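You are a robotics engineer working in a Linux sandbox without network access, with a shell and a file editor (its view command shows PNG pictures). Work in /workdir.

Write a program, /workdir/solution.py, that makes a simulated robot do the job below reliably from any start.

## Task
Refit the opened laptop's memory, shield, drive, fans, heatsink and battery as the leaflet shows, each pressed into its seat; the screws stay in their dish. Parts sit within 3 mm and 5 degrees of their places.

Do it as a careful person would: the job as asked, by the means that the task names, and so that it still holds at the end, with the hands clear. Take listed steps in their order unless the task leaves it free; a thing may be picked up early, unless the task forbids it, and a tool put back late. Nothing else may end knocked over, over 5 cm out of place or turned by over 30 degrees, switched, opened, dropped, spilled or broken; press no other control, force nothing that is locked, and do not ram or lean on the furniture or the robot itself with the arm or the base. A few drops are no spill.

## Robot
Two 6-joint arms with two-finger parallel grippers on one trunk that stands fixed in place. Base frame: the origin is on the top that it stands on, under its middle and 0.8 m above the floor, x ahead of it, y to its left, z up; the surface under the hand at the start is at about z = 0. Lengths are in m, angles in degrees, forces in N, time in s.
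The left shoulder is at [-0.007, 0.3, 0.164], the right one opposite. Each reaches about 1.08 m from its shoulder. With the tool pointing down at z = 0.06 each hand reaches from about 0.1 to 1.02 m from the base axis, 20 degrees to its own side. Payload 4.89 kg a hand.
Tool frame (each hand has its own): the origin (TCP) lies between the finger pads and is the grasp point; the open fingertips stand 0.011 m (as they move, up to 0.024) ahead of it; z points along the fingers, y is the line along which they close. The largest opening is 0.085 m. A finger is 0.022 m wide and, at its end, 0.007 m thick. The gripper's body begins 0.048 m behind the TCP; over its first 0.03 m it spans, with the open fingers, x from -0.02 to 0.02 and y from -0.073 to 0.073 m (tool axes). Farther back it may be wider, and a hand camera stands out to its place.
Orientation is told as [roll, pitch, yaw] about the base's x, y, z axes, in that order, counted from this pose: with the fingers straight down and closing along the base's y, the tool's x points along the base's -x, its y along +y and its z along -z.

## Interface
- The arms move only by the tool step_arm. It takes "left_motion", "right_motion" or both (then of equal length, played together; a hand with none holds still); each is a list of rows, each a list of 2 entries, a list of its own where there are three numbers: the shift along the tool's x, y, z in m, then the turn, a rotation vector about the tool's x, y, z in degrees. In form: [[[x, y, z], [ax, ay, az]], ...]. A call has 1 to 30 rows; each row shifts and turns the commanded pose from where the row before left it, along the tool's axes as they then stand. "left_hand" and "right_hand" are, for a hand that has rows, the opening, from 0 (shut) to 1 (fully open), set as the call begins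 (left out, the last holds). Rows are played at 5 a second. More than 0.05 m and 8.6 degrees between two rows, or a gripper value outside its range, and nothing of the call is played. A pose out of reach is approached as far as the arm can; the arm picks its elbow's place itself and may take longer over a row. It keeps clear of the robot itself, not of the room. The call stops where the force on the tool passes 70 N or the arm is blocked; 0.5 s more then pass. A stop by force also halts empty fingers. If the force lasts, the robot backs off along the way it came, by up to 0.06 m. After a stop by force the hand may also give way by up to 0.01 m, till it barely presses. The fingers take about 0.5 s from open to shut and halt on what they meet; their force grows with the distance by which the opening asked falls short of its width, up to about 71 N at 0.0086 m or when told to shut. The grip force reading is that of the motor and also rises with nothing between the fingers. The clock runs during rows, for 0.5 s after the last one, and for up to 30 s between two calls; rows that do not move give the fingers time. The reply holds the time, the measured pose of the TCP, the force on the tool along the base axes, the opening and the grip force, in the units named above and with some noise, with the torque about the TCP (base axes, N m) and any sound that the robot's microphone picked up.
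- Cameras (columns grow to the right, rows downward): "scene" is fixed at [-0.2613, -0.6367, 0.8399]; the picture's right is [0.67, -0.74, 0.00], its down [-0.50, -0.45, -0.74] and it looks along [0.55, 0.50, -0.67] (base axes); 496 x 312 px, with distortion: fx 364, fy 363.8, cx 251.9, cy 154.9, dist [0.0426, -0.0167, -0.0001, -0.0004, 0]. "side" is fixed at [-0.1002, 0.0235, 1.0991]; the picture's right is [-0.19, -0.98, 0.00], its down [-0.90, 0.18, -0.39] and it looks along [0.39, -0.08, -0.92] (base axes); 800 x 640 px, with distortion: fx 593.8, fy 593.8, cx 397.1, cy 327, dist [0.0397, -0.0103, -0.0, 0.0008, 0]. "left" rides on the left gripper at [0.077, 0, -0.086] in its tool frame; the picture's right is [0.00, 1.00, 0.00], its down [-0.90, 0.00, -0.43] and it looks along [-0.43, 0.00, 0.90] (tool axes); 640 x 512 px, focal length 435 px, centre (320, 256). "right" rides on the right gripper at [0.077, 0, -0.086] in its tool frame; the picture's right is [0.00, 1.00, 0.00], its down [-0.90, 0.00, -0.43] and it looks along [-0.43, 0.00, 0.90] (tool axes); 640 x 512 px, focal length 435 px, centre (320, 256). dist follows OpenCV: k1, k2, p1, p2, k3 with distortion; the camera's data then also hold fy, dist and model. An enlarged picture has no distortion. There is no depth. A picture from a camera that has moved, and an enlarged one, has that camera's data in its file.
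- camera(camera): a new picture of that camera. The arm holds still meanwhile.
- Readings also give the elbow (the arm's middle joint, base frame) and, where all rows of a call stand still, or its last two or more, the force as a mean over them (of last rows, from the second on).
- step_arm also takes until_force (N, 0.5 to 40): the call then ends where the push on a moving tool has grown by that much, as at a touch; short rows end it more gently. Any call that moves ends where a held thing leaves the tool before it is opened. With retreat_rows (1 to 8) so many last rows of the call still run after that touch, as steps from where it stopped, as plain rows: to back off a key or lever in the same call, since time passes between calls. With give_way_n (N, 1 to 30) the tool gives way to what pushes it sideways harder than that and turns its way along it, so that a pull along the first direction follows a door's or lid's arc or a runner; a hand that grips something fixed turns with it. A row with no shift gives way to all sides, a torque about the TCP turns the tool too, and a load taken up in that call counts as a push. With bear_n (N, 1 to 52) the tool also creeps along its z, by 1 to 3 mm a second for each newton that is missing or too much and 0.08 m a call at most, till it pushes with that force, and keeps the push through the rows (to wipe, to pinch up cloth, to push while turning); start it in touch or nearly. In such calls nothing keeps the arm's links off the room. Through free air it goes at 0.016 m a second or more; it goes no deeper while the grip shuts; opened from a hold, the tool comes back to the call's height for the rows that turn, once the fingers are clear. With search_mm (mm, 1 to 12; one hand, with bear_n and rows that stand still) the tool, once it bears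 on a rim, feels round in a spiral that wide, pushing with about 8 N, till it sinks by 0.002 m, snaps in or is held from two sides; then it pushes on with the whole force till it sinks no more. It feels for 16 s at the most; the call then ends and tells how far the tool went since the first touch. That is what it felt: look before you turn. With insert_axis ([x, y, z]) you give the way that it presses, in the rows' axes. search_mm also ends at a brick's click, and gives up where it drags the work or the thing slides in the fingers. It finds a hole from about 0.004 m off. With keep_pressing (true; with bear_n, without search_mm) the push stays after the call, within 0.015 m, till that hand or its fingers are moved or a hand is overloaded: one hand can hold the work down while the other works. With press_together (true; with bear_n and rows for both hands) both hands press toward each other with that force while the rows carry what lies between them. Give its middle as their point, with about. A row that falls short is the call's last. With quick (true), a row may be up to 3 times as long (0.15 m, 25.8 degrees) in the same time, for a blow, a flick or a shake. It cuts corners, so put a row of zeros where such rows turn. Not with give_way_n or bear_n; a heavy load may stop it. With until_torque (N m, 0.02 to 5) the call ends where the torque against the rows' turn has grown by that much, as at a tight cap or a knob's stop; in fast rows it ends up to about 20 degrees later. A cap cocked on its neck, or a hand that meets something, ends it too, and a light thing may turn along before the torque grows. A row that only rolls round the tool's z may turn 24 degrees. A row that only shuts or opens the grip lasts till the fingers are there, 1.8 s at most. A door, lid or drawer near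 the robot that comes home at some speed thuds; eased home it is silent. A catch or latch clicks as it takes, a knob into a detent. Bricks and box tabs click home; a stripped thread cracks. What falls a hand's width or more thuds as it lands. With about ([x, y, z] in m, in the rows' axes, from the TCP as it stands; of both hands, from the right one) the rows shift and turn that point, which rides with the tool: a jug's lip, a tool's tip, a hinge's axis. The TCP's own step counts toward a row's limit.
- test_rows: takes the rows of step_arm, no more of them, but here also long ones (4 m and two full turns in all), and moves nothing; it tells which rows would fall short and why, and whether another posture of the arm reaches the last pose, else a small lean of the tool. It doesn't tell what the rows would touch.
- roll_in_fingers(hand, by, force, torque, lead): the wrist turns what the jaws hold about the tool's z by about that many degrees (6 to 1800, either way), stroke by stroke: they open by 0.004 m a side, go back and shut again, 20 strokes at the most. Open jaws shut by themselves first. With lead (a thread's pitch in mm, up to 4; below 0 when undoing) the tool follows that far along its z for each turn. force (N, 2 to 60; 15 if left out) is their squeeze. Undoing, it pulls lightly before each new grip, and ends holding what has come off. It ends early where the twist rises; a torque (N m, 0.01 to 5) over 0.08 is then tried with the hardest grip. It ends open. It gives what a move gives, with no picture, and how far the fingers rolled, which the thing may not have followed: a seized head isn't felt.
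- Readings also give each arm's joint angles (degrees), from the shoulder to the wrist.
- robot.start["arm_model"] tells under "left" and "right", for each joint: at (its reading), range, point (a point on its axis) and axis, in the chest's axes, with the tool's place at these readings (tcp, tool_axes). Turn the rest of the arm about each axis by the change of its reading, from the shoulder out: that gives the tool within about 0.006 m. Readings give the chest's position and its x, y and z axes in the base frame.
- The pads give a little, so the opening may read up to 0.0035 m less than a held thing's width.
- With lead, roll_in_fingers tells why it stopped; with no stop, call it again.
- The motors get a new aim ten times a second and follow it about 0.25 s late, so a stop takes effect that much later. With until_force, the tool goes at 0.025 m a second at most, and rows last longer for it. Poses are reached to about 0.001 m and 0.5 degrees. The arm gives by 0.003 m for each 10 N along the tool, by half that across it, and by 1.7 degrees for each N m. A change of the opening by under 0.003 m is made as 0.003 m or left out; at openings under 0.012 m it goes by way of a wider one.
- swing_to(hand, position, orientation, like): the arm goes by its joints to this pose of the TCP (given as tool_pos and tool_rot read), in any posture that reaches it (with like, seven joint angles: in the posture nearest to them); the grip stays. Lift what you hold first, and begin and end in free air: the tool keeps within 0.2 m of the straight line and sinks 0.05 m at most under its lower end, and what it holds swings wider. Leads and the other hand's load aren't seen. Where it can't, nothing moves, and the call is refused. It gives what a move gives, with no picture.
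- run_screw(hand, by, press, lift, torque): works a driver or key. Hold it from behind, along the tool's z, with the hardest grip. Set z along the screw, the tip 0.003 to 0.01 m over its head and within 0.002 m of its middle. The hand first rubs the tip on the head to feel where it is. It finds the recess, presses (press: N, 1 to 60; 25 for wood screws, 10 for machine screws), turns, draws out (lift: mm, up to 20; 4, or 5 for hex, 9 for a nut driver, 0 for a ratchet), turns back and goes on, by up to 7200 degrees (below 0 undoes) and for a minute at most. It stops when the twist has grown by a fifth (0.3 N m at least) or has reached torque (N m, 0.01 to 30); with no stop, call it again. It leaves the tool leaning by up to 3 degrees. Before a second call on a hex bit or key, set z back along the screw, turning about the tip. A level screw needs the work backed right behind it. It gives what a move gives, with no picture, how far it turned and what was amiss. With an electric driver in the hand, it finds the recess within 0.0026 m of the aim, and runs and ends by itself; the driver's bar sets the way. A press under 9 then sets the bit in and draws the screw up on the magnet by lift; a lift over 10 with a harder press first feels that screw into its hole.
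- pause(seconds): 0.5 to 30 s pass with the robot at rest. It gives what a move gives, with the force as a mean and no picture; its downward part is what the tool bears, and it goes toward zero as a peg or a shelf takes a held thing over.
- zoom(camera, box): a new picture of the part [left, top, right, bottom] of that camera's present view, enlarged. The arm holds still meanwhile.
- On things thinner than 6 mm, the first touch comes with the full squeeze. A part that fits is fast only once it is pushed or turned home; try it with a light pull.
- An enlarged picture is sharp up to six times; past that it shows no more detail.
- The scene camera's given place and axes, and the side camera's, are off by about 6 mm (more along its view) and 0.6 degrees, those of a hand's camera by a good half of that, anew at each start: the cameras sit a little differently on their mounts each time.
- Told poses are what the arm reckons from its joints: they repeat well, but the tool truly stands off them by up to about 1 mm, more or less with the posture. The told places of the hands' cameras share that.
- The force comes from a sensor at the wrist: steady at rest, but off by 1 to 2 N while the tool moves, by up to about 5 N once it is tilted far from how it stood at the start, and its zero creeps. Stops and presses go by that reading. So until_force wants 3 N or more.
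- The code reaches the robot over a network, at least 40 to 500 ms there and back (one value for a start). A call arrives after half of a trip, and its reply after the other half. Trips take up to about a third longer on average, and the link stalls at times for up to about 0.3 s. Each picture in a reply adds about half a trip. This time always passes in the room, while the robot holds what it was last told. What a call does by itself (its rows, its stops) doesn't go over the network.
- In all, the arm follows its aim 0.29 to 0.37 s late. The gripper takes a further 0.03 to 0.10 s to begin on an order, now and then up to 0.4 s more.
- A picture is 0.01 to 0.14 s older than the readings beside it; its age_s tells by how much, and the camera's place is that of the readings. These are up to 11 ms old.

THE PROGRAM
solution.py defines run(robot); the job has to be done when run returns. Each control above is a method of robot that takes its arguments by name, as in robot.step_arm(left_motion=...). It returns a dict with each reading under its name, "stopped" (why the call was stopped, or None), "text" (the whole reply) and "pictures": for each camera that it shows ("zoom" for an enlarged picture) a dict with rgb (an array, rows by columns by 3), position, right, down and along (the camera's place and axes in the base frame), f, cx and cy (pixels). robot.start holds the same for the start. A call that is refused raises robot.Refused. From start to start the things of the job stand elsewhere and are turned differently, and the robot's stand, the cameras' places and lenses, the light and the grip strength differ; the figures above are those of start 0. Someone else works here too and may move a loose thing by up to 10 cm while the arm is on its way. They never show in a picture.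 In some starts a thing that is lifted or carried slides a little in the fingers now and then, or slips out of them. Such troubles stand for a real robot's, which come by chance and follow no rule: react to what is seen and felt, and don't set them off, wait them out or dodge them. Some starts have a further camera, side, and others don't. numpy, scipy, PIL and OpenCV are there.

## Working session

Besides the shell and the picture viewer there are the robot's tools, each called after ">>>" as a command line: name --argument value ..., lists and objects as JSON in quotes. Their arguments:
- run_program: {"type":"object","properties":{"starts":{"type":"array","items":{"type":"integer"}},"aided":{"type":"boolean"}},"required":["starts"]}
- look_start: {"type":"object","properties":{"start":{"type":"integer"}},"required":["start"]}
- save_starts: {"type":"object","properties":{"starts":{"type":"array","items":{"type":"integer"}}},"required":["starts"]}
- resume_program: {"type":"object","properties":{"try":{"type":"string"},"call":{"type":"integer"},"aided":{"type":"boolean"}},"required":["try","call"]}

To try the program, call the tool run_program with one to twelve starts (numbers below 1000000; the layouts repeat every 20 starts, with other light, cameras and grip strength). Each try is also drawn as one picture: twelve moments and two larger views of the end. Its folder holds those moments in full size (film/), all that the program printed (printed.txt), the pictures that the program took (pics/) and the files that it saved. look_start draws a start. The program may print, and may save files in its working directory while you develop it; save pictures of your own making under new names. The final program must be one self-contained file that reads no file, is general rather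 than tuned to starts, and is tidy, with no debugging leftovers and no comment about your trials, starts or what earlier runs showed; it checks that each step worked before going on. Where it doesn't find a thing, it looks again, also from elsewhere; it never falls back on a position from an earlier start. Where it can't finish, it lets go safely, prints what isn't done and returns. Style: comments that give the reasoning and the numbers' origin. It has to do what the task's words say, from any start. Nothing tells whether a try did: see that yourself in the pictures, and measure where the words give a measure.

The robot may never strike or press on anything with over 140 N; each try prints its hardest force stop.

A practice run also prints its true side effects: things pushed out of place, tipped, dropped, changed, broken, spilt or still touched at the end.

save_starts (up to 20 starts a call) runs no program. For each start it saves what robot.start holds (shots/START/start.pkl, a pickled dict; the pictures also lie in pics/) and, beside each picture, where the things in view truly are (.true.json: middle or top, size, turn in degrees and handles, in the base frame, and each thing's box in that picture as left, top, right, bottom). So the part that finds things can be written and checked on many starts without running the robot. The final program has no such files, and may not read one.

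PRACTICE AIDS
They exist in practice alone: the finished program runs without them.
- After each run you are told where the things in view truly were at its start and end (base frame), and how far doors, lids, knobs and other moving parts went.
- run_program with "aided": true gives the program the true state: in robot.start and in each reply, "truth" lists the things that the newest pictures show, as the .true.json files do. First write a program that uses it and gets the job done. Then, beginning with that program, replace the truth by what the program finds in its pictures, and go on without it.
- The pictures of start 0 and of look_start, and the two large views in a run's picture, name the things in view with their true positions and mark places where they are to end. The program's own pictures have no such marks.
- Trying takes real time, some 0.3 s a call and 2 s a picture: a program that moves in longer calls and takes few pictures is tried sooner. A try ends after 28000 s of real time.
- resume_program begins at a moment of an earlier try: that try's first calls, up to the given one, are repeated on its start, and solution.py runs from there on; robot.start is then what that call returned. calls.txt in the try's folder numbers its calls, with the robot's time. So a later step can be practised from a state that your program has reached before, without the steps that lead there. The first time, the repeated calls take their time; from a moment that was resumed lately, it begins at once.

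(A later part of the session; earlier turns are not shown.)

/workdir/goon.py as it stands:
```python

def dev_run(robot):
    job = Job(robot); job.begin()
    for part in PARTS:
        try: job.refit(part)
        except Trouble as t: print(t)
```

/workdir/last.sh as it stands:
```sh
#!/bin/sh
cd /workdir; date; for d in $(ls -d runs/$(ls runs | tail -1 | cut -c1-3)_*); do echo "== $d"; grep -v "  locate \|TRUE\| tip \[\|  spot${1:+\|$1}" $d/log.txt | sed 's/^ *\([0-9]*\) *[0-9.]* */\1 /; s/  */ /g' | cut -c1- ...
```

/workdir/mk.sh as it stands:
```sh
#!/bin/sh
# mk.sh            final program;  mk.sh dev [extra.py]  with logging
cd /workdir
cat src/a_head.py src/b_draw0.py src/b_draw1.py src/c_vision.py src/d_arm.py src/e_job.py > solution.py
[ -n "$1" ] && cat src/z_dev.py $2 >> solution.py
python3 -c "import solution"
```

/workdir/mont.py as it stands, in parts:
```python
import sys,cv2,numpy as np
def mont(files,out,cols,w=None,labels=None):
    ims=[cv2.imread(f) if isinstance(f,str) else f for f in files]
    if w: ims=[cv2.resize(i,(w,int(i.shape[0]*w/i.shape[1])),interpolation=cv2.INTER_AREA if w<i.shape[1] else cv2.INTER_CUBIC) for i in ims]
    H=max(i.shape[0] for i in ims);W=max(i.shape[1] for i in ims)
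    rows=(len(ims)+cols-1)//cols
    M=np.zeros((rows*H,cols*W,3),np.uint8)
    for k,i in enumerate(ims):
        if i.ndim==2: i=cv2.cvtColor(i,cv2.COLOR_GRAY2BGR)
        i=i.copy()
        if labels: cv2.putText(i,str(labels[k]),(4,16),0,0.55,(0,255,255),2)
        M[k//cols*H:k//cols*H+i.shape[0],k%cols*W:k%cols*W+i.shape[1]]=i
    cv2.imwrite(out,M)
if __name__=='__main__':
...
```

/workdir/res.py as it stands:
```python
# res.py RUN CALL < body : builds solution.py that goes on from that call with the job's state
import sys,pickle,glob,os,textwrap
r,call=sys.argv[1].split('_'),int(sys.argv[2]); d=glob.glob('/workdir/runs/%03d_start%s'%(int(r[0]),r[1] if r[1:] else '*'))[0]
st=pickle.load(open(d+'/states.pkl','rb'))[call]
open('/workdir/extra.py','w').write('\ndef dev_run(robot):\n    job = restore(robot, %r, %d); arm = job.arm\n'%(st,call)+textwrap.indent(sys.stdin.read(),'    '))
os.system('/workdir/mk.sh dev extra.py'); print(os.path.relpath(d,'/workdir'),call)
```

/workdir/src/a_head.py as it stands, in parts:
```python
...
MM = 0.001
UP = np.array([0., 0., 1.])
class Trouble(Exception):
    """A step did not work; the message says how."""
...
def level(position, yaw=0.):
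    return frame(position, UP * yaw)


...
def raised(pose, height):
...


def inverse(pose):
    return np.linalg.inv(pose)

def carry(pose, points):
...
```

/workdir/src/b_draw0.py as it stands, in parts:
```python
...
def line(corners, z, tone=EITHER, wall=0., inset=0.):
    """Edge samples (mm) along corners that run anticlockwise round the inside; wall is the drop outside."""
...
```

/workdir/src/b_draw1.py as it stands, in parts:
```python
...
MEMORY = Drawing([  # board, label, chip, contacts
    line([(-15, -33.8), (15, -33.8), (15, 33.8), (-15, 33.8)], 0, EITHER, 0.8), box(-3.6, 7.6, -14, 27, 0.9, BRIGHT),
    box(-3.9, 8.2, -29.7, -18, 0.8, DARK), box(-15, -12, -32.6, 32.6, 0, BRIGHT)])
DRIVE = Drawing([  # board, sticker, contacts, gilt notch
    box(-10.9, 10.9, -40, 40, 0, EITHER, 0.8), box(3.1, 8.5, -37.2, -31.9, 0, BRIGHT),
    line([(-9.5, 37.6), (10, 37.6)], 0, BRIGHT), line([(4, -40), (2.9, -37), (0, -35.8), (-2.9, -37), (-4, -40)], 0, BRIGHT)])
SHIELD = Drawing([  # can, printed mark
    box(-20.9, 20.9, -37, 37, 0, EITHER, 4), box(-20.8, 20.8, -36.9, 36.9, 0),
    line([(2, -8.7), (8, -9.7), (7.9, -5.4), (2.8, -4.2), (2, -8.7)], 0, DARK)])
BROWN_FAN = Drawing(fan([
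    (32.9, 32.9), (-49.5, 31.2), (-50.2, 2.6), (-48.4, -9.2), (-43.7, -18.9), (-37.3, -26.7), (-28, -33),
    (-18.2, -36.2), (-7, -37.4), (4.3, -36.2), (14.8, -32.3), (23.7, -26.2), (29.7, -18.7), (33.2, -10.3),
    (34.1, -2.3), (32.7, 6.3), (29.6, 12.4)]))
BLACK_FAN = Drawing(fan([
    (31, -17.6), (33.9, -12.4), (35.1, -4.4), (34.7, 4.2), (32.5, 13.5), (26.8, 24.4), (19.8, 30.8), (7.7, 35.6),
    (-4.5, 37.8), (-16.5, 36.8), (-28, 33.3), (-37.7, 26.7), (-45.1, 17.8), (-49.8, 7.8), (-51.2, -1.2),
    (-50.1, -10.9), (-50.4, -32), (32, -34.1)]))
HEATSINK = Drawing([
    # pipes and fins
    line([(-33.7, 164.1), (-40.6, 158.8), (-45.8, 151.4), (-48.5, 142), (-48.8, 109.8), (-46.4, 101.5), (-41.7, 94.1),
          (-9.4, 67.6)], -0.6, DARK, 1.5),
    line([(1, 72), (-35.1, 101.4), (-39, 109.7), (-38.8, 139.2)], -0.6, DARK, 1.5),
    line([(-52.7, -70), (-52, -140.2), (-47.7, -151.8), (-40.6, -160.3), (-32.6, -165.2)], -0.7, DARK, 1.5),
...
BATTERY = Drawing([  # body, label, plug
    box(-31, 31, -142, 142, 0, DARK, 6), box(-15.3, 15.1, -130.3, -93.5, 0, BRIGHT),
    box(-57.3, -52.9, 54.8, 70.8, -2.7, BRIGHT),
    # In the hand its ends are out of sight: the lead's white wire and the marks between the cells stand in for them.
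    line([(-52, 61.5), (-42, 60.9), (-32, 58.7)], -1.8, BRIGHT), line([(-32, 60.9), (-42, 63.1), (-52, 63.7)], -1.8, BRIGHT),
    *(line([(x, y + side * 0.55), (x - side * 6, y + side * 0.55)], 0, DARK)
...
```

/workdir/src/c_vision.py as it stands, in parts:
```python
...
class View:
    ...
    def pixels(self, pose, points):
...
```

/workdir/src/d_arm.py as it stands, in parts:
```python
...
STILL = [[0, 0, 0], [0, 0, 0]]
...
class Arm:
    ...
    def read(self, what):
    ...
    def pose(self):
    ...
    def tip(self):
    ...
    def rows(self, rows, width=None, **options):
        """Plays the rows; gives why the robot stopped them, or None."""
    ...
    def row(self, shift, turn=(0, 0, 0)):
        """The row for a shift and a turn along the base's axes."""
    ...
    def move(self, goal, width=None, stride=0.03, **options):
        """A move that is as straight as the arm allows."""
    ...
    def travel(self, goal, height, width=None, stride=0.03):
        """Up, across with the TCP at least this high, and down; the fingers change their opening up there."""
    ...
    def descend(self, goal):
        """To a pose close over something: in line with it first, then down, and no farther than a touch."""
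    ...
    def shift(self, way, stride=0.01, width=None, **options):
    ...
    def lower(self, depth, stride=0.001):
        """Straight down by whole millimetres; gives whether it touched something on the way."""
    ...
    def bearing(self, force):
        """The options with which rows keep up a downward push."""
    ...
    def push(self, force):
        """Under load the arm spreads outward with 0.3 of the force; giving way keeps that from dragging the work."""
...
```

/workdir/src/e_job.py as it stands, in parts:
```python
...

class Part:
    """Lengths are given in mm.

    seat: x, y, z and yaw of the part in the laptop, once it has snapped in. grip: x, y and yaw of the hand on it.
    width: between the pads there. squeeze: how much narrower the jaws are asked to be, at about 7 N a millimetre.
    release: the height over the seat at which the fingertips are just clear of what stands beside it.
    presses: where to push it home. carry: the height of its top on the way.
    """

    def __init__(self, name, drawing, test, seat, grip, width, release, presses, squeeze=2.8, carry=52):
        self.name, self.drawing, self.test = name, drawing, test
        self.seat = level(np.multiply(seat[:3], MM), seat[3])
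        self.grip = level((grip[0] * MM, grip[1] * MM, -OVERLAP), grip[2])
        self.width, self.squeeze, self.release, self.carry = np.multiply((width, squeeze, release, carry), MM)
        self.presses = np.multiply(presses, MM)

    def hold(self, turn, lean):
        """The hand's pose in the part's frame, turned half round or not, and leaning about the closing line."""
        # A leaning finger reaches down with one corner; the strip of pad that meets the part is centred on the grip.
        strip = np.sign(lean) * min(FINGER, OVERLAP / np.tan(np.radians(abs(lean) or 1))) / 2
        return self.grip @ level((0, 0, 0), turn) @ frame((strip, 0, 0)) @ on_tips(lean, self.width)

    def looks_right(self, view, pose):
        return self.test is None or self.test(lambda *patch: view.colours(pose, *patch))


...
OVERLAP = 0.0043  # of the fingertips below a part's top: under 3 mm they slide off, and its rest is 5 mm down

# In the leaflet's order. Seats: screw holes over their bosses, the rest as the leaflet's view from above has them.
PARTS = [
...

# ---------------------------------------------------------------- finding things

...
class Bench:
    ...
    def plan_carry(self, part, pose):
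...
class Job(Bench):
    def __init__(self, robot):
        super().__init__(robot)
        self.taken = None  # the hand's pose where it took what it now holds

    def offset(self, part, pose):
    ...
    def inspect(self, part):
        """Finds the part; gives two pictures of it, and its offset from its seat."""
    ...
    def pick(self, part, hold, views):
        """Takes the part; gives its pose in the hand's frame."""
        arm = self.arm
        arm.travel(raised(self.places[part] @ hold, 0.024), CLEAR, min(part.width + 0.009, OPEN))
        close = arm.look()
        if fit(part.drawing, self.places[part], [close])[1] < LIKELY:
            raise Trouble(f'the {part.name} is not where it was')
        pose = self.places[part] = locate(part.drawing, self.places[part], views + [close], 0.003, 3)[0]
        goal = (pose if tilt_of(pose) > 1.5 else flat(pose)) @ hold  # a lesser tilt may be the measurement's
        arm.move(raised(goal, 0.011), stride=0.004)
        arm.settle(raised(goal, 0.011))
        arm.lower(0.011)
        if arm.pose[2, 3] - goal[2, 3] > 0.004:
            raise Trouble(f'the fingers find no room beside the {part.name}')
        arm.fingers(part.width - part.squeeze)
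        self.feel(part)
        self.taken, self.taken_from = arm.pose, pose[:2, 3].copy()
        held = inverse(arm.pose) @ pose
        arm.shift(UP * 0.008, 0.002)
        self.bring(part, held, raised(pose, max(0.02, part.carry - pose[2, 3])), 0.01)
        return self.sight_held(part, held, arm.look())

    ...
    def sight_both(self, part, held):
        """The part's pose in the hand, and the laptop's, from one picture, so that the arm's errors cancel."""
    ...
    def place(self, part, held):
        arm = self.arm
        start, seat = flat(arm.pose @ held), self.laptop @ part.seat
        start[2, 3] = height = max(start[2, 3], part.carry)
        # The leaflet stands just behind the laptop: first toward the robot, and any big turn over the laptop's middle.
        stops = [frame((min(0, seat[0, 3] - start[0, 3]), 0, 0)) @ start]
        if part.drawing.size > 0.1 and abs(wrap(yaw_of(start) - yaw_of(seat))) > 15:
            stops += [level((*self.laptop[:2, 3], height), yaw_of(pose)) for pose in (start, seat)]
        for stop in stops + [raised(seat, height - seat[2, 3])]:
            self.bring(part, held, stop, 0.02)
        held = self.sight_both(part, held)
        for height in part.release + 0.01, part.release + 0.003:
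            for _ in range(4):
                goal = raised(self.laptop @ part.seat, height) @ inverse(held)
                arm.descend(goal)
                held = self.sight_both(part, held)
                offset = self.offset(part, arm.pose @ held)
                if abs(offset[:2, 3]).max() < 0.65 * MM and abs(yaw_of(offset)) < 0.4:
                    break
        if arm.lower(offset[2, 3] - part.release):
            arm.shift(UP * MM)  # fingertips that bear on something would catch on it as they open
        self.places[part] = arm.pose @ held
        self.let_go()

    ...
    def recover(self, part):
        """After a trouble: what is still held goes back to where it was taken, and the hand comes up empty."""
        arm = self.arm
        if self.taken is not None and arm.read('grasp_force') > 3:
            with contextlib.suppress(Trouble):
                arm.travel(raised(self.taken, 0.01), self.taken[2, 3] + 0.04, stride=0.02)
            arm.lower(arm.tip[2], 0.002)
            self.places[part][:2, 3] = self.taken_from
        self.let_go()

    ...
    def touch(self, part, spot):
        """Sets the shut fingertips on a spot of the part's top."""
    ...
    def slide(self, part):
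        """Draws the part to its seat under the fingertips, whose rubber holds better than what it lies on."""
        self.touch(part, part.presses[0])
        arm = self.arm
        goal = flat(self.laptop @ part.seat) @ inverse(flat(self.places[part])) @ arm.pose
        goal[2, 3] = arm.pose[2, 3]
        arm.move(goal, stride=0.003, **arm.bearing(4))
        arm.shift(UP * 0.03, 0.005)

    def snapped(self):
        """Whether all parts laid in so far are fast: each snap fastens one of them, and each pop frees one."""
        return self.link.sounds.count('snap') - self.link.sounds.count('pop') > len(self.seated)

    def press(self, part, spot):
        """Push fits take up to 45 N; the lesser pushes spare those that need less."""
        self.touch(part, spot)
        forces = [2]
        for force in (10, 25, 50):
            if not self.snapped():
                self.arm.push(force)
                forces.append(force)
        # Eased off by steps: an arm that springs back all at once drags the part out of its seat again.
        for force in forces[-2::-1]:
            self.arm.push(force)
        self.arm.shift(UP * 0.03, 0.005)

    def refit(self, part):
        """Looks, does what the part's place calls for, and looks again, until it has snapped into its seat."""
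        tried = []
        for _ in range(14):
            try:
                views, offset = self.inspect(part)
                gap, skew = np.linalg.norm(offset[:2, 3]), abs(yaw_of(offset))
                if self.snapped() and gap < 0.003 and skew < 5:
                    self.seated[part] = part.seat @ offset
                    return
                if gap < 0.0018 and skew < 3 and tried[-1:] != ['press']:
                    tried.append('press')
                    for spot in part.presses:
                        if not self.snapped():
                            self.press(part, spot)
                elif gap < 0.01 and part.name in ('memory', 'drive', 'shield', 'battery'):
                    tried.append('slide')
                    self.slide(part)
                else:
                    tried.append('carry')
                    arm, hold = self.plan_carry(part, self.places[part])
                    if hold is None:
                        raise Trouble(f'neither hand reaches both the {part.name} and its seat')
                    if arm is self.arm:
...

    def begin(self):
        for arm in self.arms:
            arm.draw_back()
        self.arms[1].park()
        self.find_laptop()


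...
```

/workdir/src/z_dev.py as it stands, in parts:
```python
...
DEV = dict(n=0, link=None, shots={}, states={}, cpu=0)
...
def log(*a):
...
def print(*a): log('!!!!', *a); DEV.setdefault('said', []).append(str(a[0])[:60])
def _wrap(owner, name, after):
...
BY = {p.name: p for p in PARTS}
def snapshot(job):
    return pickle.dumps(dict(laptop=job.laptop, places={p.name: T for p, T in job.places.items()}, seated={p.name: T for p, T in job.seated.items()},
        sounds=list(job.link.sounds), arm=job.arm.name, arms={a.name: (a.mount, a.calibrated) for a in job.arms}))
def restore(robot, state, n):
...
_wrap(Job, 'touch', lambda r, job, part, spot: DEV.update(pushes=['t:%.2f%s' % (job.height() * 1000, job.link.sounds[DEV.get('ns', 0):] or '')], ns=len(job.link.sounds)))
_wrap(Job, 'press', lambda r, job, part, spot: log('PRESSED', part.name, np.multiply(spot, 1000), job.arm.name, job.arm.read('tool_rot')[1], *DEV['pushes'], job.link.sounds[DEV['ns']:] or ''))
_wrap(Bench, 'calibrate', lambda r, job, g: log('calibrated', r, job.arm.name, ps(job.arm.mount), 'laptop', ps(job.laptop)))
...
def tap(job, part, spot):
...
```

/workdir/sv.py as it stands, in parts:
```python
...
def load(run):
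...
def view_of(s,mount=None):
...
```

```bash
cd /workdir && python3 - <<'EOF'
import sv,cv2,numpy as np
from dv import *
S=sv.load('62_12'); print(list(S))
def rect(n,L,x0,x1,y0,y1,z,k=8):
    v=sv.view_of(S[n]); xs=np.arange(x1,x0,-1/k); ys=np.arange(y1,y0,-1/k)
    g=np.stack(np.broadcast_arrays(xs[:,None],ys[None],z),-1)*MM
    im=cv2.remap(cv2.imdecode(S[n]['jpg'],1),np.float32(v.pixels(L,g)),None,cv2.INTER_CUBIC)
    im=np.uint8(255*(im/255)**0.6)[...,::-1].copy()
    for y in range(y0,y1,10): cv2.putText(im,str(y),(int((y1-y)*k)-10,12),0,0.4,(0,255,255)); cv2.line(im,(int((y1-y)*k),14),(int((y1-y)*k),24),(0,255,255))
    for x in range(x0,x1,10): cv2.putText(im,str(x),(0,int((x1-x)*k)+4),0,0.4,(0,255,255))
    return im
ims=[]
for n in (14,16,269,271):
    if n not in S: continue
    L=[f['pose'] for f in S[n]['fits'] if f['name']=='LAPTOP']
    L=L[-1] if L else None
    if L is None: continue
    ims.append(rect(n,L,-110,40,120,190,12,6))
cv2.imwrite('v/a.png',np.hstack(ims))
EOF
```

```text
[8, 10, 12, 14, 16, 18, 20, 22, 25, 34, 37, 41, 47, 71, 76, 78, 96, 98, 101, 108, 111, 117, 128, 147, 152, 154, 168, 170, 173, 180, 183, 186, 194, 207, 212, 214, 251, 253, 269, 271, 273, 275]
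```

View /workdir/v/a.png

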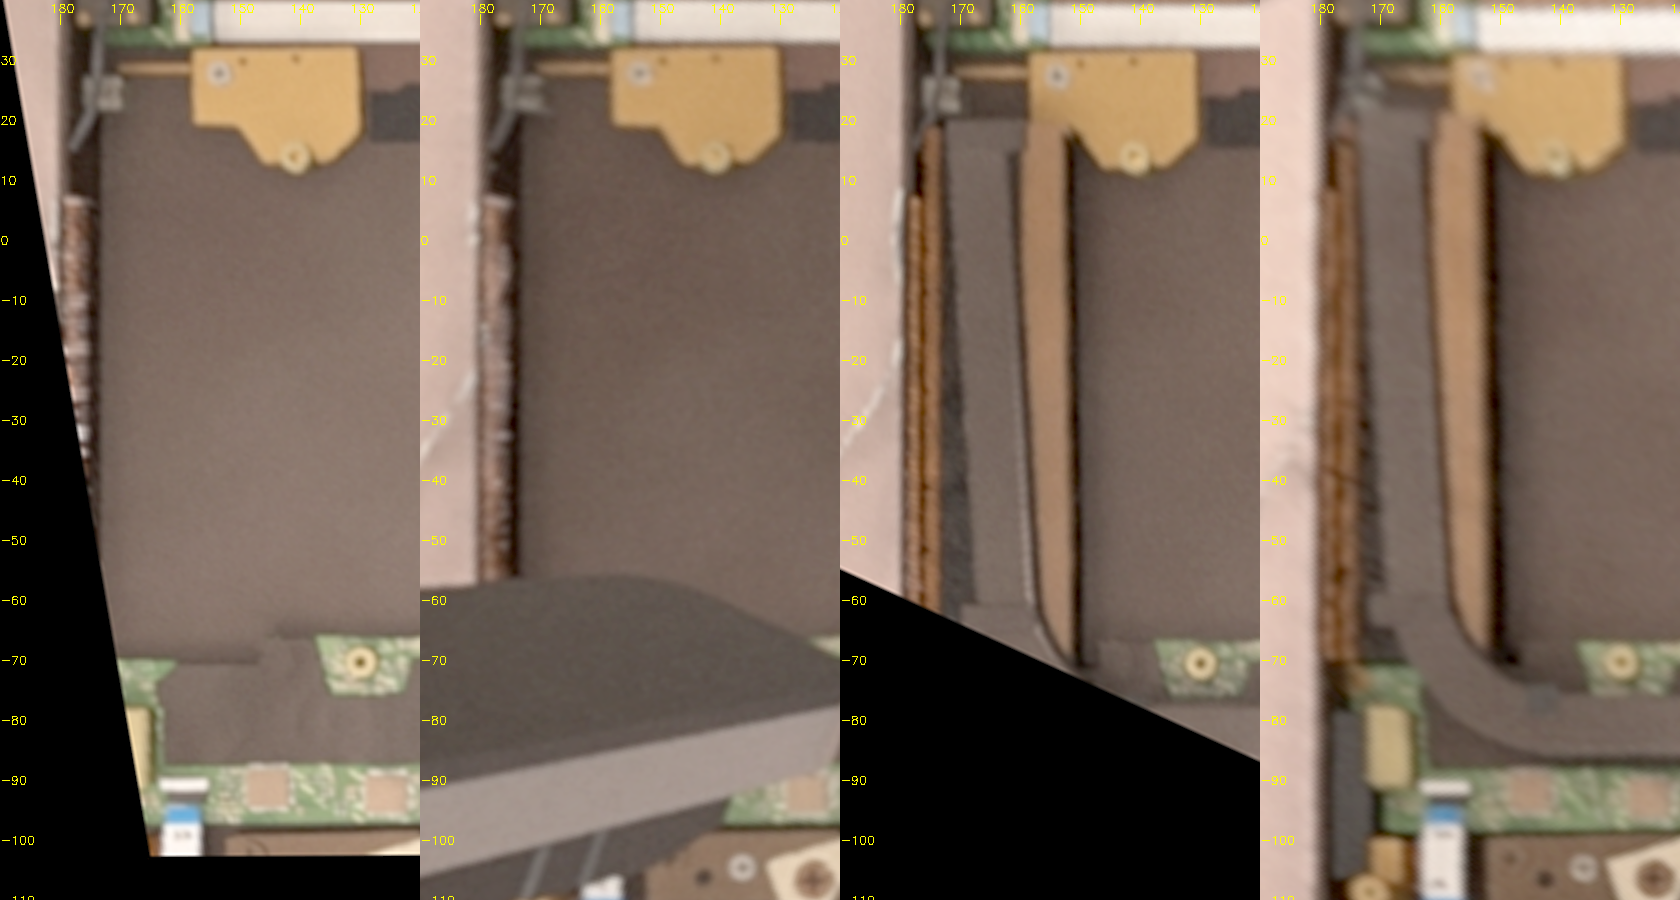

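```bash
cd /workdir && cat >> src/z_dev.py <<'EOF'
def rub(job, part, spot, ways, force):
    arm = job.arm; job.touch(part, np.multiply(spot, MM)); t0 = arm.tip; out = ['t%.2f' % (t0[2] * 1000)]
    def note(w=''):
        d = (arm.tip - t0) * 1000; out.append('%s %.1f,%.1f z%.2f F%.0f,%.0f,%.0f%s' % (w, d[0], d[1], arm.tip[2] * 1000, *arm.read('contact_force'), ''.join(x[0] for x in job.link.sounds[DEV['ns']:]))); DEV['ns'] = len(job.link.sounds)
    arm.push(force); note()
    for w in ways:
        arm.rows([arm.row(np.multiply((*w, 0), MM))] + [STILL] * 3, **arm.bearing(force)); note('%d%d' % w)
    for f in (force / 2, 2): arm.push(f); note()
    arm.shift(UP * 0.02, 0.005); log('RUB', spot, ' |'.join(out))
EOF
python3 res.py 52_12 323 <<'EOF'
H = BY['heatsink']
rub(job, H, (18, 165, 0.3), [(0, 1)] * 4 + [(0, -1)] * 2, 20)
job.inspect(H)
tap(job, H, (18, 165, 0.3)); tap(job, H, (18, -161, 0.3))
job.press(H, H.presses[2]); job.inspect(H)
EOF
```

```text
runs/052_start12 323
```

>>> resume_program --try "runs/052_start12" --call 323

```text
start 12: the program ran to its end; ended at 693 s after 51 calls; force stops 0; side effects: none; picture: runs/063_start12/film.png
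truly, at the start (base frame, m): memory module middle [0.281, 0.48, 0.016], turned -89.0 degrees; memory shield middle [0.216, 0.479, 0.013], turned -89.0 degrees; teal ssd middle [0.251, 0.385, 0.016], turned 1.0 degrees; brown cooling fan middle [0.233, 0.677, 0.018], turned -89.0 degrees; black cooling fan middle [0.239, 0.586, 0.018], turned -89.0 degrees; heatsink middle [0.387, 0.543, 0.016], turned -89.0 degrees; laptop battery middle [0.524, -0.08, 0.005], turned -90.0 degrees; keyboard connector latch middle [0.365, 0.036, 0.012], turned to -0.0 degrees (shut 0.0, open 90.0); touchpad connector latch middle [0.364, 0.074, 0.012], turned to -0.0 degrees (shut 0.0, open 90.0); keyboard ribbon cable middle [0.388, 0.036, 0.009], turned to -0.0 degrees (shut 0.0, open 50.0); touchpad ribbon cable middle [0.388, 0.073, 0.009], turned to -0.0 degrees (shut 0.0, open 50.0); backlight ribbon cable middle [0.376, 0.011, 0.01], turned to -0.0 degrees (shut 0.0, open 50.0); sensor ribbon cable middle [0.377, 0.0, 0.01], turned to -0.0 degrees (shut 0.0, open 50.0); opened laptop middle [0.348, 0.05, 0.012], turned -90.0 degrees; usb board connector latch middle [0.364, -0.029, 0.012], turned to -0.0 degrees (shut 0.0, open 90.0); laptop lid middle [0.349, 0.05, 0.003], turned to -0.0 degrees (shut 0.0, open 135.0)
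truly, at the end (base frame, m): memory shield middle [0.274, 0.081, 0.012], turned -90.0 degrees; teal ssd middle [0.239, 0.046, 0.012], turned -90.0 degrees; brown cooling fan middle [0.321, 0.167, 0.011], turned -90.0 degrees; black cooling fan middle [0.324, -0.058, 0.011], turned -90.0 degrees; heatsink middle [0.312, 0.05, 0.012], turned -90.0 degrees; laptop battery middle [0.524, -0.08, 0.005], turned -90.0 degrees; opened laptop middle [0.348, 0.05, 0.012], turned -90.0 degrees; keyboard connector latch middle [0.365, 0.036, 0.012], turned to -0.0 degrees (shut 0.0, open 90.0); blue precision screwdriver middle [0.202, 0.063, 0.011], turned 1.0 degrees; backlight connector latch middle [0.365, 0.011, 0.012], turned to -0.0 degrees (shut 0.0, open 90.0); laptop lid middle [0.349, 0.05, 0.003], turned to -0.0 degrees (shut 0.0, open 135.0); touchpad connector latch middle [0.364, 0.074, 0.012], turned to -0.0 degrees (shut 0.0, open 90.0); sensor connector latch middle [0.365, 0.0, 0.012], turned to -0.0 degrees (shut 0.0, open 90.0); backlight ribbon cable middle [0.376, 0.011, 0.01], turned to 0.0 degrees (shut 0.0, open 50.0); usb board connector latch middle [0.364, -0.029, 0.012], turned to -0.0 degrees (shut 0.0, open 90.0); sensor ribbon cable middle [0.377, 0.0, 0.01], turned to -0.0 degrees (shut 0.0, open 50.0)
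truly, parts that move: keyboard connector latch turns from 0 (shut) to 90 (open) degrees: -0 at the start, -0 to -0 on the way, -0 at the end; touchpad connector latch turns from 0 (shut) to 90 (open) degrees: -0 at the start, -0 to -0 on the way, -0 at the end; keyboard ribbon cable turns from 0 (shut) to 50 (open) degrees: -0 at the start, -0 to -0 on the way, 0 at the end; touchpad ribbon cable turns from 0 (shut) to 50 (open) degrees: -0 at the start, -0 to -0 on the way, 0 at the end; backlight ribbon cable turns from 0 (shut) to 50 (open) degrees: -0 at the start, -0 to -0 on the way, 0 at the end; sensor ribbon cable turns from 0 (shut) to 50 (open) degrees: -0 at the start, -0 to -0 on the way, -0 at the end; usb board connector latch turns from 0 (shut) to 90 (open) degrees: -0 at the start, -0 to -0 on the way, -0 at the end; laptop lid turns from 0 (shut) to 135 (open) degrees: -0 at the start, -0 to -0 on the way, -0 at the end
real 109 s; 0 troubles; ssssspss 5 seated
```

```bash
cd /workdir && W=900 ./last.sh
```

```text
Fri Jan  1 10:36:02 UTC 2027
== runs/063_start12
341 RUB (18, 165, 0.3) t17.83 | 0.2,-0.7 z14.13 F-1,1,21 |01 0.2,-0.6 z14.13 F-2,-2,21 |01 0.2,-0.5 z14.13 F-2,-1,20 |01 0.2,-0.4 z14.23 F0,-7,19p |01 0.4,0.1 z14.23 F-0,-9,19s |0-1 0.5,0.2 z14.23 F-2,-7,20 |0-1 0.5,0.1 z14.23 F-2,-3,20 | 0.1,-0.1 z14.33 F-2,1,12 | -1.3,0.2 z15.43 F1,0,3
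346 INSPECT heatsink left (-0.09 0.50 1.11 | 0.36 0.27 -0.10)
352 TAP (18, 165, 0.3) 15.69 []
359 TAP (18, -161, 0.3) 15.73 []
369 PRESSED heatsink [12.5 5. 0.2] left 1.1 t:15.91 10:15.71 25:14.18['snap'] 10:14.24 2:14.72 
374 INSPECT heatsink left (0.04 0.31 0.70 | 0.55 0.11 0.12)
```

```bash
cd /workdir && cp -r src src_bak_1040 && python3 - <<'EOF'
p='src/e_job.py'; s=open(p).read()

# ---- parts
a=s.index('class Part:'); b=s.index('    def hold(self, turn, lean):')
s=s[:a]+'''class Part:
    """Lengths are given in mm.

    seat: x, y, z and yaw of the part in the laptop, once it has snapped in. grip: x, y and yaw of the hand on it.
    width: between the pads there. squeeze: how much narrower the jaws are asked to be, at about 7 N a millimetre.
    release: the height over the seat at which the fingertips are just clear of what stands beside it.
    middle: where to push it home. ends: what has to be tucked in before. beside: the parts that it can lever out.
    carry: the height of its top on the way. slides: near its seat there is no room to grip it again.
    """

    def __init__(self, name, drawing, test, seat, grip, width, release, middle=(0, 0, 0), ends=(), beside=(),
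                 squeeze=2.8, carry=52, slides=False):
        self.name, self.drawing, self.test, self.beside, self.slides = name, drawing, test, beside, slides
        self.seat = level(np.multiply(seat[:3], MM), seat[3])
        self.grip = level((grip[0] * MM, grip[1] * MM, -OVERLAP), grip[2])
        self.width, self.squeeze, self.release, self.carry = np.multiply((width, squeeze, release, carry), MM)
        self.middle, self.ends = np.multiply(middle, MM), np.multiply(ends, MM)

    def miss(self, offset):
        """How far an offset from its seat puts its worst corner aside."""
        return np.linalg.norm((carry(offset, self.drawing.outline) - self.drawing.outline)[:, :2], axis=1).max()

'''+s[b:]
a=s.index("# In the leaflet's order."); b=s.index("# ---------------------------------------------------------------- finding things")
s=s[:a]+'''FANS = [Part('brown fan', BROWN_FAN, brown_plate, (-16.2, 119.2, 14, 0.9), (-6.2, -2.7, 1.2), 69.3, 1, (-28, 0, 0)),
        Part('black fan', BLACK_FAN, black_plate, (-17.6, -115.5, 14, 0.1), (-6.2, 2.3, -1.5), 70.8, 1, (-28, 0, 0))]

# In the leaflet's order. Seats: screw holes over their bosses, the rest as the leaflet's view from above has them.
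PARTS = [
    Part('memory', MEMORY, green_board, (-72.9, 29.9, 12.1, 0.2), (0, 0, 0), 67.2, 4, (2, 0, 0.9), slides=True),
    Part('drive', DRIVE, teal_with_contacts, (-111.1, -4.3, 12.8, 0.2), (0, 0, 0), 80, 5.5, (3, 0, 0), slides=True),
    Part('shield', SHIELD, plain_with_mark, (-74.9, 29.9, 14.4, 0), (0, 0, 0), 74, 2, slides=True),
    *FANS,
    # The heatsink's fins go between the fans and the side walls with only 0.3 mm to spare.
    Part('heatsink', HEATSINK, None, (-37.9, -1.4, 14.1, 0.3), (-44.1, -86, 90.6), 16, 2.1, (12.5, 5, 0.2),
         ends=[(18, 165, 0.3), (18, -161, 0.3)], beside=FANS, squeeze=6),
    # The battery passes over an antenna lead that stands 50 mm high.
    Part('battery', BATTERY, dark_with_label, (72.8, -3.1, 14.7, 0), (0, 0, -90), 62, 6, squeeze=5, carry=68, slides=True),
]


'''+s[b:]

s=s.replace("""        self.taken = None  # the hand's pose where it took what it now holds
""","""        self.taken = None  # the poses of the hand and of the part where it took what it now holds
        self.hushed = 0  # how many sounds had been heard when all parts in the laptop were last known to be fast
""")
s=s.replace("self.taken, self.taken_from = arm.pose, pose[:2, 3].copy()","self.taken = arm.pose, pose.copy()")
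s=s.replace("""            with contextlib.suppress(Trouble):
                arm.travel(raised(self.taken, 0.01), self.taken[2, 3] + 0.04, stride=0.02)
            arm.lower(arm.tip[2], 0.002)
            self.places[part][:2, 3] = self.taken_from
""","""            hand, self.places[part] = self.taken
            with contextlib.suppress(Trouble):
                arm.travel(raised(hand, 0.01), hand[2, 3] + 0.04, stride=0.02)
            arm.lower(arm.tip[2], 0.002)
""")
a=s.index("        for height in part.release + 0.01, part.release + 0.003:"); b=s.index("        if arm.lower(offset[2, 3] - part.release):")
s=s[:a]+'''        # The last 5 mm are straight down: from there on a long part's far end may touch.
        for height, slack, tries in (0.012, 0.002, 2), (0.005, 0.0009, 6):
            for attempt in range(tries):
                goal = raised(self.laptop @ part.seat, part.release + height) @ inverse(held)
                if attempt > 1:  # each approach leaves the arm up to 0.5 mm and 0.25 degrees off, anew
                    arm.move(raised(goal, 0.004) @ level((0, 0, 0), 2 * (-1) ** attempt))
                arm.descend(goal)
                held = self.sight_both(part, held)
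                offset = self.offset(part, arm.pose @ held)
                if part.miss(offset) < slack + 0.0001 * attempt:
                    break
'''+s[b:]
s=s.replace("self.touch(part, part.presses[0])","self.touch(part, part.middle)")
a=s.index("    def snapped(self):"); b=s.index("    def begin(self):")
s=s[:a]+'''    def snapped(self):
        """Whether the newest part has snapped in beyond doubt: a pop does not tell which part came loose."""
        return self.link.sounds[self.hushed:] == ['snap']

    def press(self, part, spot, forces):
        """Pushes harder and harder until something snaps; gives the sounds, and how high the spot stood at first."""
        sounds, before = self.link.sounds, len(self.link.sounds)
        self.touch(part, spot)
        proud = self.height() - carry(self.laptop @ part.seat, spot)[2]
        easing = [2]
        for force in forces:
            self.arm.push(force)
            if self.snapped() or sounds[before:][-1:] == ['snap']:
                break
            easing.append(force)
        # Eased off by steps: an arm that springs back all at once drags the part out of its seat again.
        for step in [force / 2] + [2] if force > 10 else [2]:
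            self.arm.push(step)
        self.arm.shift(UP * 0.03, 0.005)
        return sounds[before:], proud

    def push_home(self, part):
        """Gives whether the part is fast: it was heard to snap, or it is down and takes the full push in silence."""
        for _ in range(3):
            sounds, proud = self.press(part, part.middle, (10, 25, 50))  # push fits take up to 45 N
            if self.snapped() or not sounds:
                return self.snapped() or proud < 1.15 * MM  # what has caught on an edge stands 2 mm proud
        return False

    def fasten(self, part, force):
        """Presses the part in, and again those beside it if there was a pop; gives whether all of them are fast."""
        for end in part.ends:
            self.press(part, end, [force])
        fast = self.push_home(part)
        if self.snapped():
            return True
        before = len(self.link.sounds)
        if 'pop' in self.link.sounds[self.hushed:]:
            for other in part.beside:
                self.places[other] = self.laptop @ self.seated[other]
                fast &= self.push_home(other)
        return fast and ('pop' not in self.link.sounds[before:] or self.push_home(part))

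    def refit(self, part):
        """Looks, does what the part's place calls for, and looks again, until it is fast in its seat."""
        fast, forces = False, []
        for _ in range(16):
            try:
                views, offset = self.inspect(part)
                miss = part.miss(offset)
                if fast and miss < 0.003:
                    self.seated[part], self.hushed = part.seat @ offset, len(self.link.sounds)
                    return
                fast = False
                if miss < 0.002 and forces:
                    fast = self.fasten(part, forces.pop(0))
                elif miss < 0.012 and part.slides:
                    forces = [20]
                    self.slide(part)
                else:
                    arm, hold = self.plan_carry(part, self.places[part])
                    if hold is None:
                        raise Trouble(f'neither hand reaches both the {part.name} and its seat')
                    if arm is self.arm:
                        forces = [20, 40] if len(part.ends) else [20]
                        self.place(part, self.pick(part, hold, views))
            except Trouble as trouble:
                print(f'{part.name}: {trouble}')
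                self.recover(part)
        raise Trouble(f'the {part.name} is not seated')

'''+s[b:]
s=s.replace("""        easing = [2]
""","").replace("""            easing.append(force)
""","").replace("for step in [force / 2] + [2] if force > 10 else [2]:","for step in [step for step in (25, 10, 2) if step < force]:")
open(p,'w').write(s)

p='src/z_dev.py'; s=open(p).read()
s=s.replace("_wrap(Job, 'press', lambda r, job, part, spot: log('PRESSED', part.name, np.multiply(spot, 1000), job.arm.name,","_wrap(Job, 'press', lambda r, job, part, spot, forces: log('PRESSED', part.name, '%.0f' % (spot[1] * 1000), 'proud %.2f' % (r[1] * 1000), job.arm.name,")
s=s.replace("sounds=list(job.link.sounds),","sounds=list(job.link.sounds), hushed=job.hushed,")
s=s.replace("DEV['ns'] = len(job.link.sounds)\n    for a in job.arms","DEV['ns'] = len(job.link.sounds); job.hushed = s.get('hushed', len(job.seated))\n    for a in job.arms")
open(p,'w').write(s)
EOF
./mk.sh dev goon.py; sed -n '/def press/,/return sounds/p' src/e_job.py
```

```text
    def press(self, part, spot, forces):
        """Pushes harder and harder until something snaps; gives the sounds, and how high the spot stood at first."""
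        sounds, before = self.link.sounds, len(self.link.sounds)
        self.touch(part, spot)
        proud = self.height() - carry(self.laptop @ part.seat, spot)[2]
        for force in forces:
            self.arm.push(force)
            if self.snapped() or sounds[before:][-1:] == ['snap']:
                break
        # Eased off by steps: an arm that springs back all at once drags the part out of its seat again.
        for step in [step for step in (25, 10, 2) if step < force]:
            self.arm.push(step)
        self.arm.shift(UP * 0.03, 0.005)
        return sounds[before:], proud
```

>>> run_program --starts '[0,6,2]' --aided true

```text
start 0: the program ran to its end; ended at 2466 s after 1220 calls; force stops 1, the hardest at 70 N; side effects: none; picture: runs/064_start0/film.png
truly, at the start (base frame, m): memory module middle [0.235, 0.12, 0.016], turned -90.0 degrees; memory shield middle [0.17, 0.12, 0.013], turned -90.0 degrees; teal ssd middle [0.203, 0.025, 0.016], turned 0.0 degrees; brown cooling fan middle [0.191, 0.317, 0.018], turned -90.0 degrees; black cooling fan middle [0.195, 0.227, 0.018], turned -90.0 degrees; heatsink middle [0.342, 0.181, 0.016], turned -90.0 degrees; laptop battery middle [0.474, -0.43, 0.005], turned -90.0 degrees; bit magnetiser middle [0.435, -0.021, 0.01], turned -90.0 degrees; laptop leaflet middle [0.584, -0.058, 0.133], turned -90.0 degrees; laptop parts rest middle [0.265, 0.175, 0.008], turned -90.0 degrees; red screwdriver middle [0.33, -0.062, 0.007], turned 98.0 degrees; drive tester middle [0.59, -0.66, 0.012], turned -90.0 degrees; test button middle [0.584, -0.693, 0.026], slid to -0.0 (shut 0.0, open 0.002); red antenna lead middle [0.362, -0.503, 0.045], turned to 150.0 degrees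 (shut 0.0, open 150.0); drive tester plug middle [0.728, -0.8, 0.15], turned -90.0 degrees; right fan wheel middle [0.203, 0.22, 0.018], turned to -0.0 degrees (shut 0.0, open 360.0)
truly, at the end (base frame, m): memory module middle [0.227, -0.269, 0.012], turned -90.0 degrees; memory shield middle [0.224, -0.269, 0.015], turned -86.0 degrees; teal ssd middle [0.205, -0.195, 0.012], turned -80.0 degrees; brown cooling fan middle [0.271, -0.182, 0.011], turned -91.0 degrees; black cooling fan middle [0.274, -0.408, 0.011], turned -90.0 degrees; heatsink middle [0.262, -0.3, 0.012], turned -90.0 degrees; laptop battery middle [0.359, -0.302, 0.013], turned -90.0 degrees; keyboard ribbon cable middle [0.338, -0.314, 0.009], turned to 0.0 degrees (shut 0.0, open 50.0); touchpad ribbon cable middle [0.337, -0.276, 0.009], turned to -0.0 degrees (shut 0.0, open 50.0); keyboard connector latch middle [0.314, -0.314, 0.012], turned to -0.0 degrees (shut 0.0, open 90.0); backlight ribbon cable middle [0.326, -0.339, 0.01], turned to -0.0 degrees (shut 0.0, open 50.0); touchpad connector latch middle [0.314, -0.276, 0.012], turned to -0.0 degrees (shut 0.0, open 90.0); backlight connector latch middle [0.315, -0.339, 0.012], turned to -0.0 degrees (shut 0.0, open 90.0); sensor ribbon cable middle [0.327, -0.35, 0.01], turned to -0.0 degrees (shut 0.0, open 50.0); laptop lid middle [0.299, -0.3, 0.003], turned to -0.0 degrees (shut 0.0, open 135.0); usb board ribbon cable middle [0.331, -0.38, 0.009], turned to -0.0 degrees (shut 0.0, open 50.0)
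truly, parts that move: test button slides from 0 (shut) to 2 (open) mm: -0 at the start, -0 to -0 on the way, -0 at the end; red antenna lead turns from 0 (shut) to 150 (open) degrees: 150 at the start, 150 to 150 on the way, 150 at the end; right fan wheel turns from 0 (shut) to 360 (open) degrees: -0 at the start, -0 to 0.6 on the way, 0.3 at the end; left fan wheel turns from 0 (shut) to 360 (open) degrees: 0 at the start, -0.1 to 0.5 on the way, 0.5 at the end; usb board ribbon cable turns from 0 (shut) to 50 (open) degrees: -0 at the start, -0 to -0 on the way, -0 at the end; white antenna lead turns from 0 (shut) to 150 (open) degrees: 0 at the start, 0 to 0 on the way, 0 at the end; keyboard connector latch turns from 0 (shut) to 90 (open) degrees: -0 at the start, -0 to -0 on the way, -0 at the end; keyboard ribbon cable turns from 0 (shut) to 50 (open) degrees: -0 at the start, -0 to -0 on the way, 0 at the end
real 2473 s; 24 troubles; ssspspspspspssps 5 seated

start 6: the program ran to its end; ended at 3303 s after 1546 calls; force stops 0; side effects: none; picture: runs/064_start6/film.png
truly, at the start (base frame, m): memory module middle [0.235, 0.12, 0.016], turned -90.0 degrees; memory shield middle [0.17, 0.12, 0.013], turned -90.0 degrees; teal ssd middle [0.203, 0.025, 0.016], turned 0.0 degrees; brown cooling fan middle [0.191, 0.317, 0.018], turned -90.0 degrees; black cooling fan middle [0.195, 0.227, 0.018], turned -90.0 degrees; heatsink middle [0.342, 0.181, 0.016], turned -90.0 degrees; laptop battery middle [0.548, -0.434, 0.003], turned 95.0 degrees; red antenna lead middle [0.362, -0.503, 0.045], turned to 150.0 degrees (shut 0.0, open 150.0); keyboard ribbon cable middle [0.338, -0.314, 0.009], turned to -0.0 degrees (shut 0.0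, open 50.0); sensor ribbon cable middle [0.327, -0.35, 0.01], turned to -0.0 degrees (shut 0.0, open 50.0); usb board ribbon cable middle [0.331, -0.38, 0.009], turned to -0.0 degrees (shut 0.0, open 50.0); backlight ribbon cable middle [0.326, -0.339, 0.01], turned to -0.0 degrees (shut 0.0, open 50.0); keyboard connector latch middle [0.314, -0.314, 0.012], turned to -0.0 degrees (shut 0.0, open 90.0); touchpad ribbon cable middle [0.338, -0.276, 0.009], turned to -0.0 degrees (shut 0.0, open 50.0); bit magnetiser middle [0.435, -0.021, 0.01], turned -90.0 degrees; laptop lid middle [0.299, -0.3, 0.003], turned to -0.0 degrees (shut 0.0, open 135.0)
truly, at the end (base frame, m): memory module middle [0.226, -0.269, 0.012], turned -89.0 degrees; memory shield middle [0.224, -0.269, 0.012], turned -90.0 degrees; teal ssd middle [0.188, -0.303, 0.012], turned -90.0 degrees; brown cooling fan middle [0.271, -0.182, 0.011], turned -90.0 degrees; black cooling fan middle [0.274, -0.407, 0.011], turned -92.0 degrees; heatsink middle [0.262, -0.3, 0.011], turned -90.0 degrees; laptop battery middle [0.359, -0.302, 0.013], turned -90.0 degrees; keyboard ribbon cable middle [0.338, -0.314, 0.009], turned to 0.0 degrees (shut 0.0, open 50.0); touchpad ribbon cable middle [0.337, -0.276, 0.009], turned to 0.0 degrees (shut 0.0, open 50.0); keyboard connector latch middle [0.314, -0.314, 0.012], turned to -0.0 degrees (shut 0.0, open 90.0); touchpad connector latch middle [0.314, -0.276, 0.012], turned to -0.0 degrees (shut 0.0, open 90.0); backlight ribbon cable middle [0.326, -0.339, 0.01], turned to -0.0 degrees (shut 0.0, open 50.0); backlight connector latch middle [0.315, -0.339, 0.012], turned to -0.0 degrees (shut 0.0, open 90.0); sensor ribbon cable middle [0.327, -0.35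, 0.01], turned to -0.0 degrees (shut 0.0, open 50.0); sensor connector latch middle [0.315, -0.35, 0.012], turned to -0.0 degrees (shut 0.0, open 90.0); laptop lid middle [0.299, -0.3, 0.003], turned to -0.0 degrees (shut 0.0, open 135.0)
truly, parts that move: red antenna lead turns from 0 (shut) to 150 (open) degrees: 150 at the start, 150 to 150 on the way, 150 at the end; keyboard ribbon cable turns from 0 (shut) to 50 (open) degrees: -0 at the start, -0 to -0 on the way, 0 at the end; sensor ribbon cable turns from 0 (shut) to 50 (open) degrees: -0 at the start, -0 to -0 on the way, -0 at the end; usb board ribbon cable turns from 0 (shut) to 50 (open) degrees: -0 at the start, -0 to -0 on the way, -0 at the end; backlight ribbon cable turns from 0 (shut) to 50 (open) degrees: -0 at the start, -0 to -0 on the way, -0 at the end; keyboard connector latch turns from 0 (shut) to 90 (open) degrees: -0 at the start, -0 to -0 on the way, -0 at the end; touchpad ribbon cable turns from 0 (shut) to 50 (open) degrees: -0 at the start, -0 to -0 on the way, 0 at the end; laptop lid turns from 0 (shut) to 135 (open) degrees: -0 at the start, -0 to -0 on the way, -0 at the end
real 3667 s; 4 troubles; ssssspspspspsppsspspsppsspspsppspspssppspsspspsppsspsspspspspspspspsps 6 seated

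start 2: the program ran to its end; ended at 1601 s after 851 calls; force stops 0; side effects: none; picture: runs/064_start2/film.png
truly, at the start (base frame, m): memory module middle [0.228, 0.734, 0.016], turned -91.0 degrees; memory shield middle [0.163, 0.734, 0.013], turned -91.0 degrees; teal ssd middle [0.196, 0.639, 0.016], turned -1.0 degrees; brown cooling fan middle [0.186, 0.931, 0.018], turned -91.0 degrees; black cooling fan middle [0.189, 0.841, 0.018], turned -91.0 degrees; heatsink middle [0.336, 0.793, 0.016], turned -91.0 degrees; laptop battery middle [0.474, 0.17, 0.005], turned -90.0 degrees; red antenna lead middle [0.363, 0.097, 0.045], turned to 150.0 degrees (shut 0.0, open 150.0); laptop parts rest middle [0.259, 0.788, 0.008], turned -91.0 degrees; left fan wheel middle [0.198, 0.934, 0.018], turned to 0.0 degrees (shut 0.0, open 360.0); right fan wheel middle [0.197, 0.834, 0.018], turned to -0.0 degrees (shut 0.0, open 360.0); nylon spudger middle [0.38, -0.035, 0.003], turned 87.0 degrees; tweezers leg middle [0.313, 0.057, 0.004], turned to -0.0 degrees (shut 0.0, open 3.0); steel tweezers middle [0.323, 0.063, 0.005], turned -90.0 degrees; blue memory module middle [0.385, -0.13, 0.001], turned -95.0 degrees; black ssd middle [0.33, -0.13, 0.001], turned -82.0 degrees
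truly, at the end (base frame, m): memory module middle [0.227, 0.331, 0.012], turned -90.0 degrees; memory shield middle [0.224, 0.331, 0.012], turned -90.0 degrees; teal ssd middle [0.195, 0.586, 0.004], turned -1.0 degrees; brown cooling fan middle [0.271, 0.417, 0.011], turned -90.0 degrees; black cooling fan middle [0.274, 0.192, 0.011], turned -90.0 degrees; heatsink middle [0.262, 0.299, 0.012], turned -90.0 degrees; laptop battery middle [0.359, 0.298, 0.013], turned -90.0 degrees; keyboard ribbon cable middle [0.338, 0.286, 0.009], turned to 0.0 degrees (shut 0.0, open 50.0); touchpad ribbon cable middle [0.338, 0.323, 0.009], turned to 0.0 degrees (shut 0.0, open 50.0); keyboard connector latch middle [0.315, 0.286, 0.012], turned to -0.0 degrees (shut 0.0, open 90.0); backlight ribbon cable middle [0.326, 0.26, 0.01], turned to -0.0 degrees (shut 0.0, open 50.0); touchpad connector latch middle [0.314, 0.323, 0.012], turned to -0.0 degrees (shut 0.0, open 90.0); backlight connector latch middle [0.315, 0.26, 0.012], turned to -0.0 degrees (shut 0.0, open 90.0); sensor ribbon cable middle [0.327, 0.25, 0.01], turned to -0.0 degrees (shut 0.0, open 50.0); sensor connector latch middle [0.315, 0.25, 0.012], turned to -0.0 degrees (shut 0.0, open 90.0); laptop lid middle [0.299, 0.3, 0.003], turned to -0.0 degrees (shut 0.0, open 135.0)
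truly, parts that move: red antenna lead turns from 0 (shut) to 150 (open) degrees: 150 at the start, 150 to 150 on the way, 150 at the end; left fan wheel turns from 0 (shut) to 360 (open) degrees: 0 at the start, -1.4 to 0 on the way, -0.9 at the end; right fan wheel turns from 0 (shut) to 360 (open) degrees: -0 at the start, -0 to 1.1 on the way, 1.1 at the end; tweezers leg turns from 0 (shut) to 3 (open) degrees: -0 at the start, -0 to -0 on the way, -0 at the end; usb board connector latch turns from 0 (shut) to 90 (open) degrees: -0 at the start, -0 to -0 on the way, -0 at the end; spray pump head slides from 0 (shut) to 6 (open) mm: -0 at the start, -0 to -0 on the way, -0 at the end; syringe plunger slides from 0 (shut) to 30 (open) mm: 0 at the start, 0 to 0 on the way, 0 at the end; usb board ribbon cable turns from 0 (shut) to 50 (open) degrees: -0 at the start, -0 to -0 on the way, -0 at the end
real 1580 s; 18 troubles; sssspspsspspspss 6 seated
```

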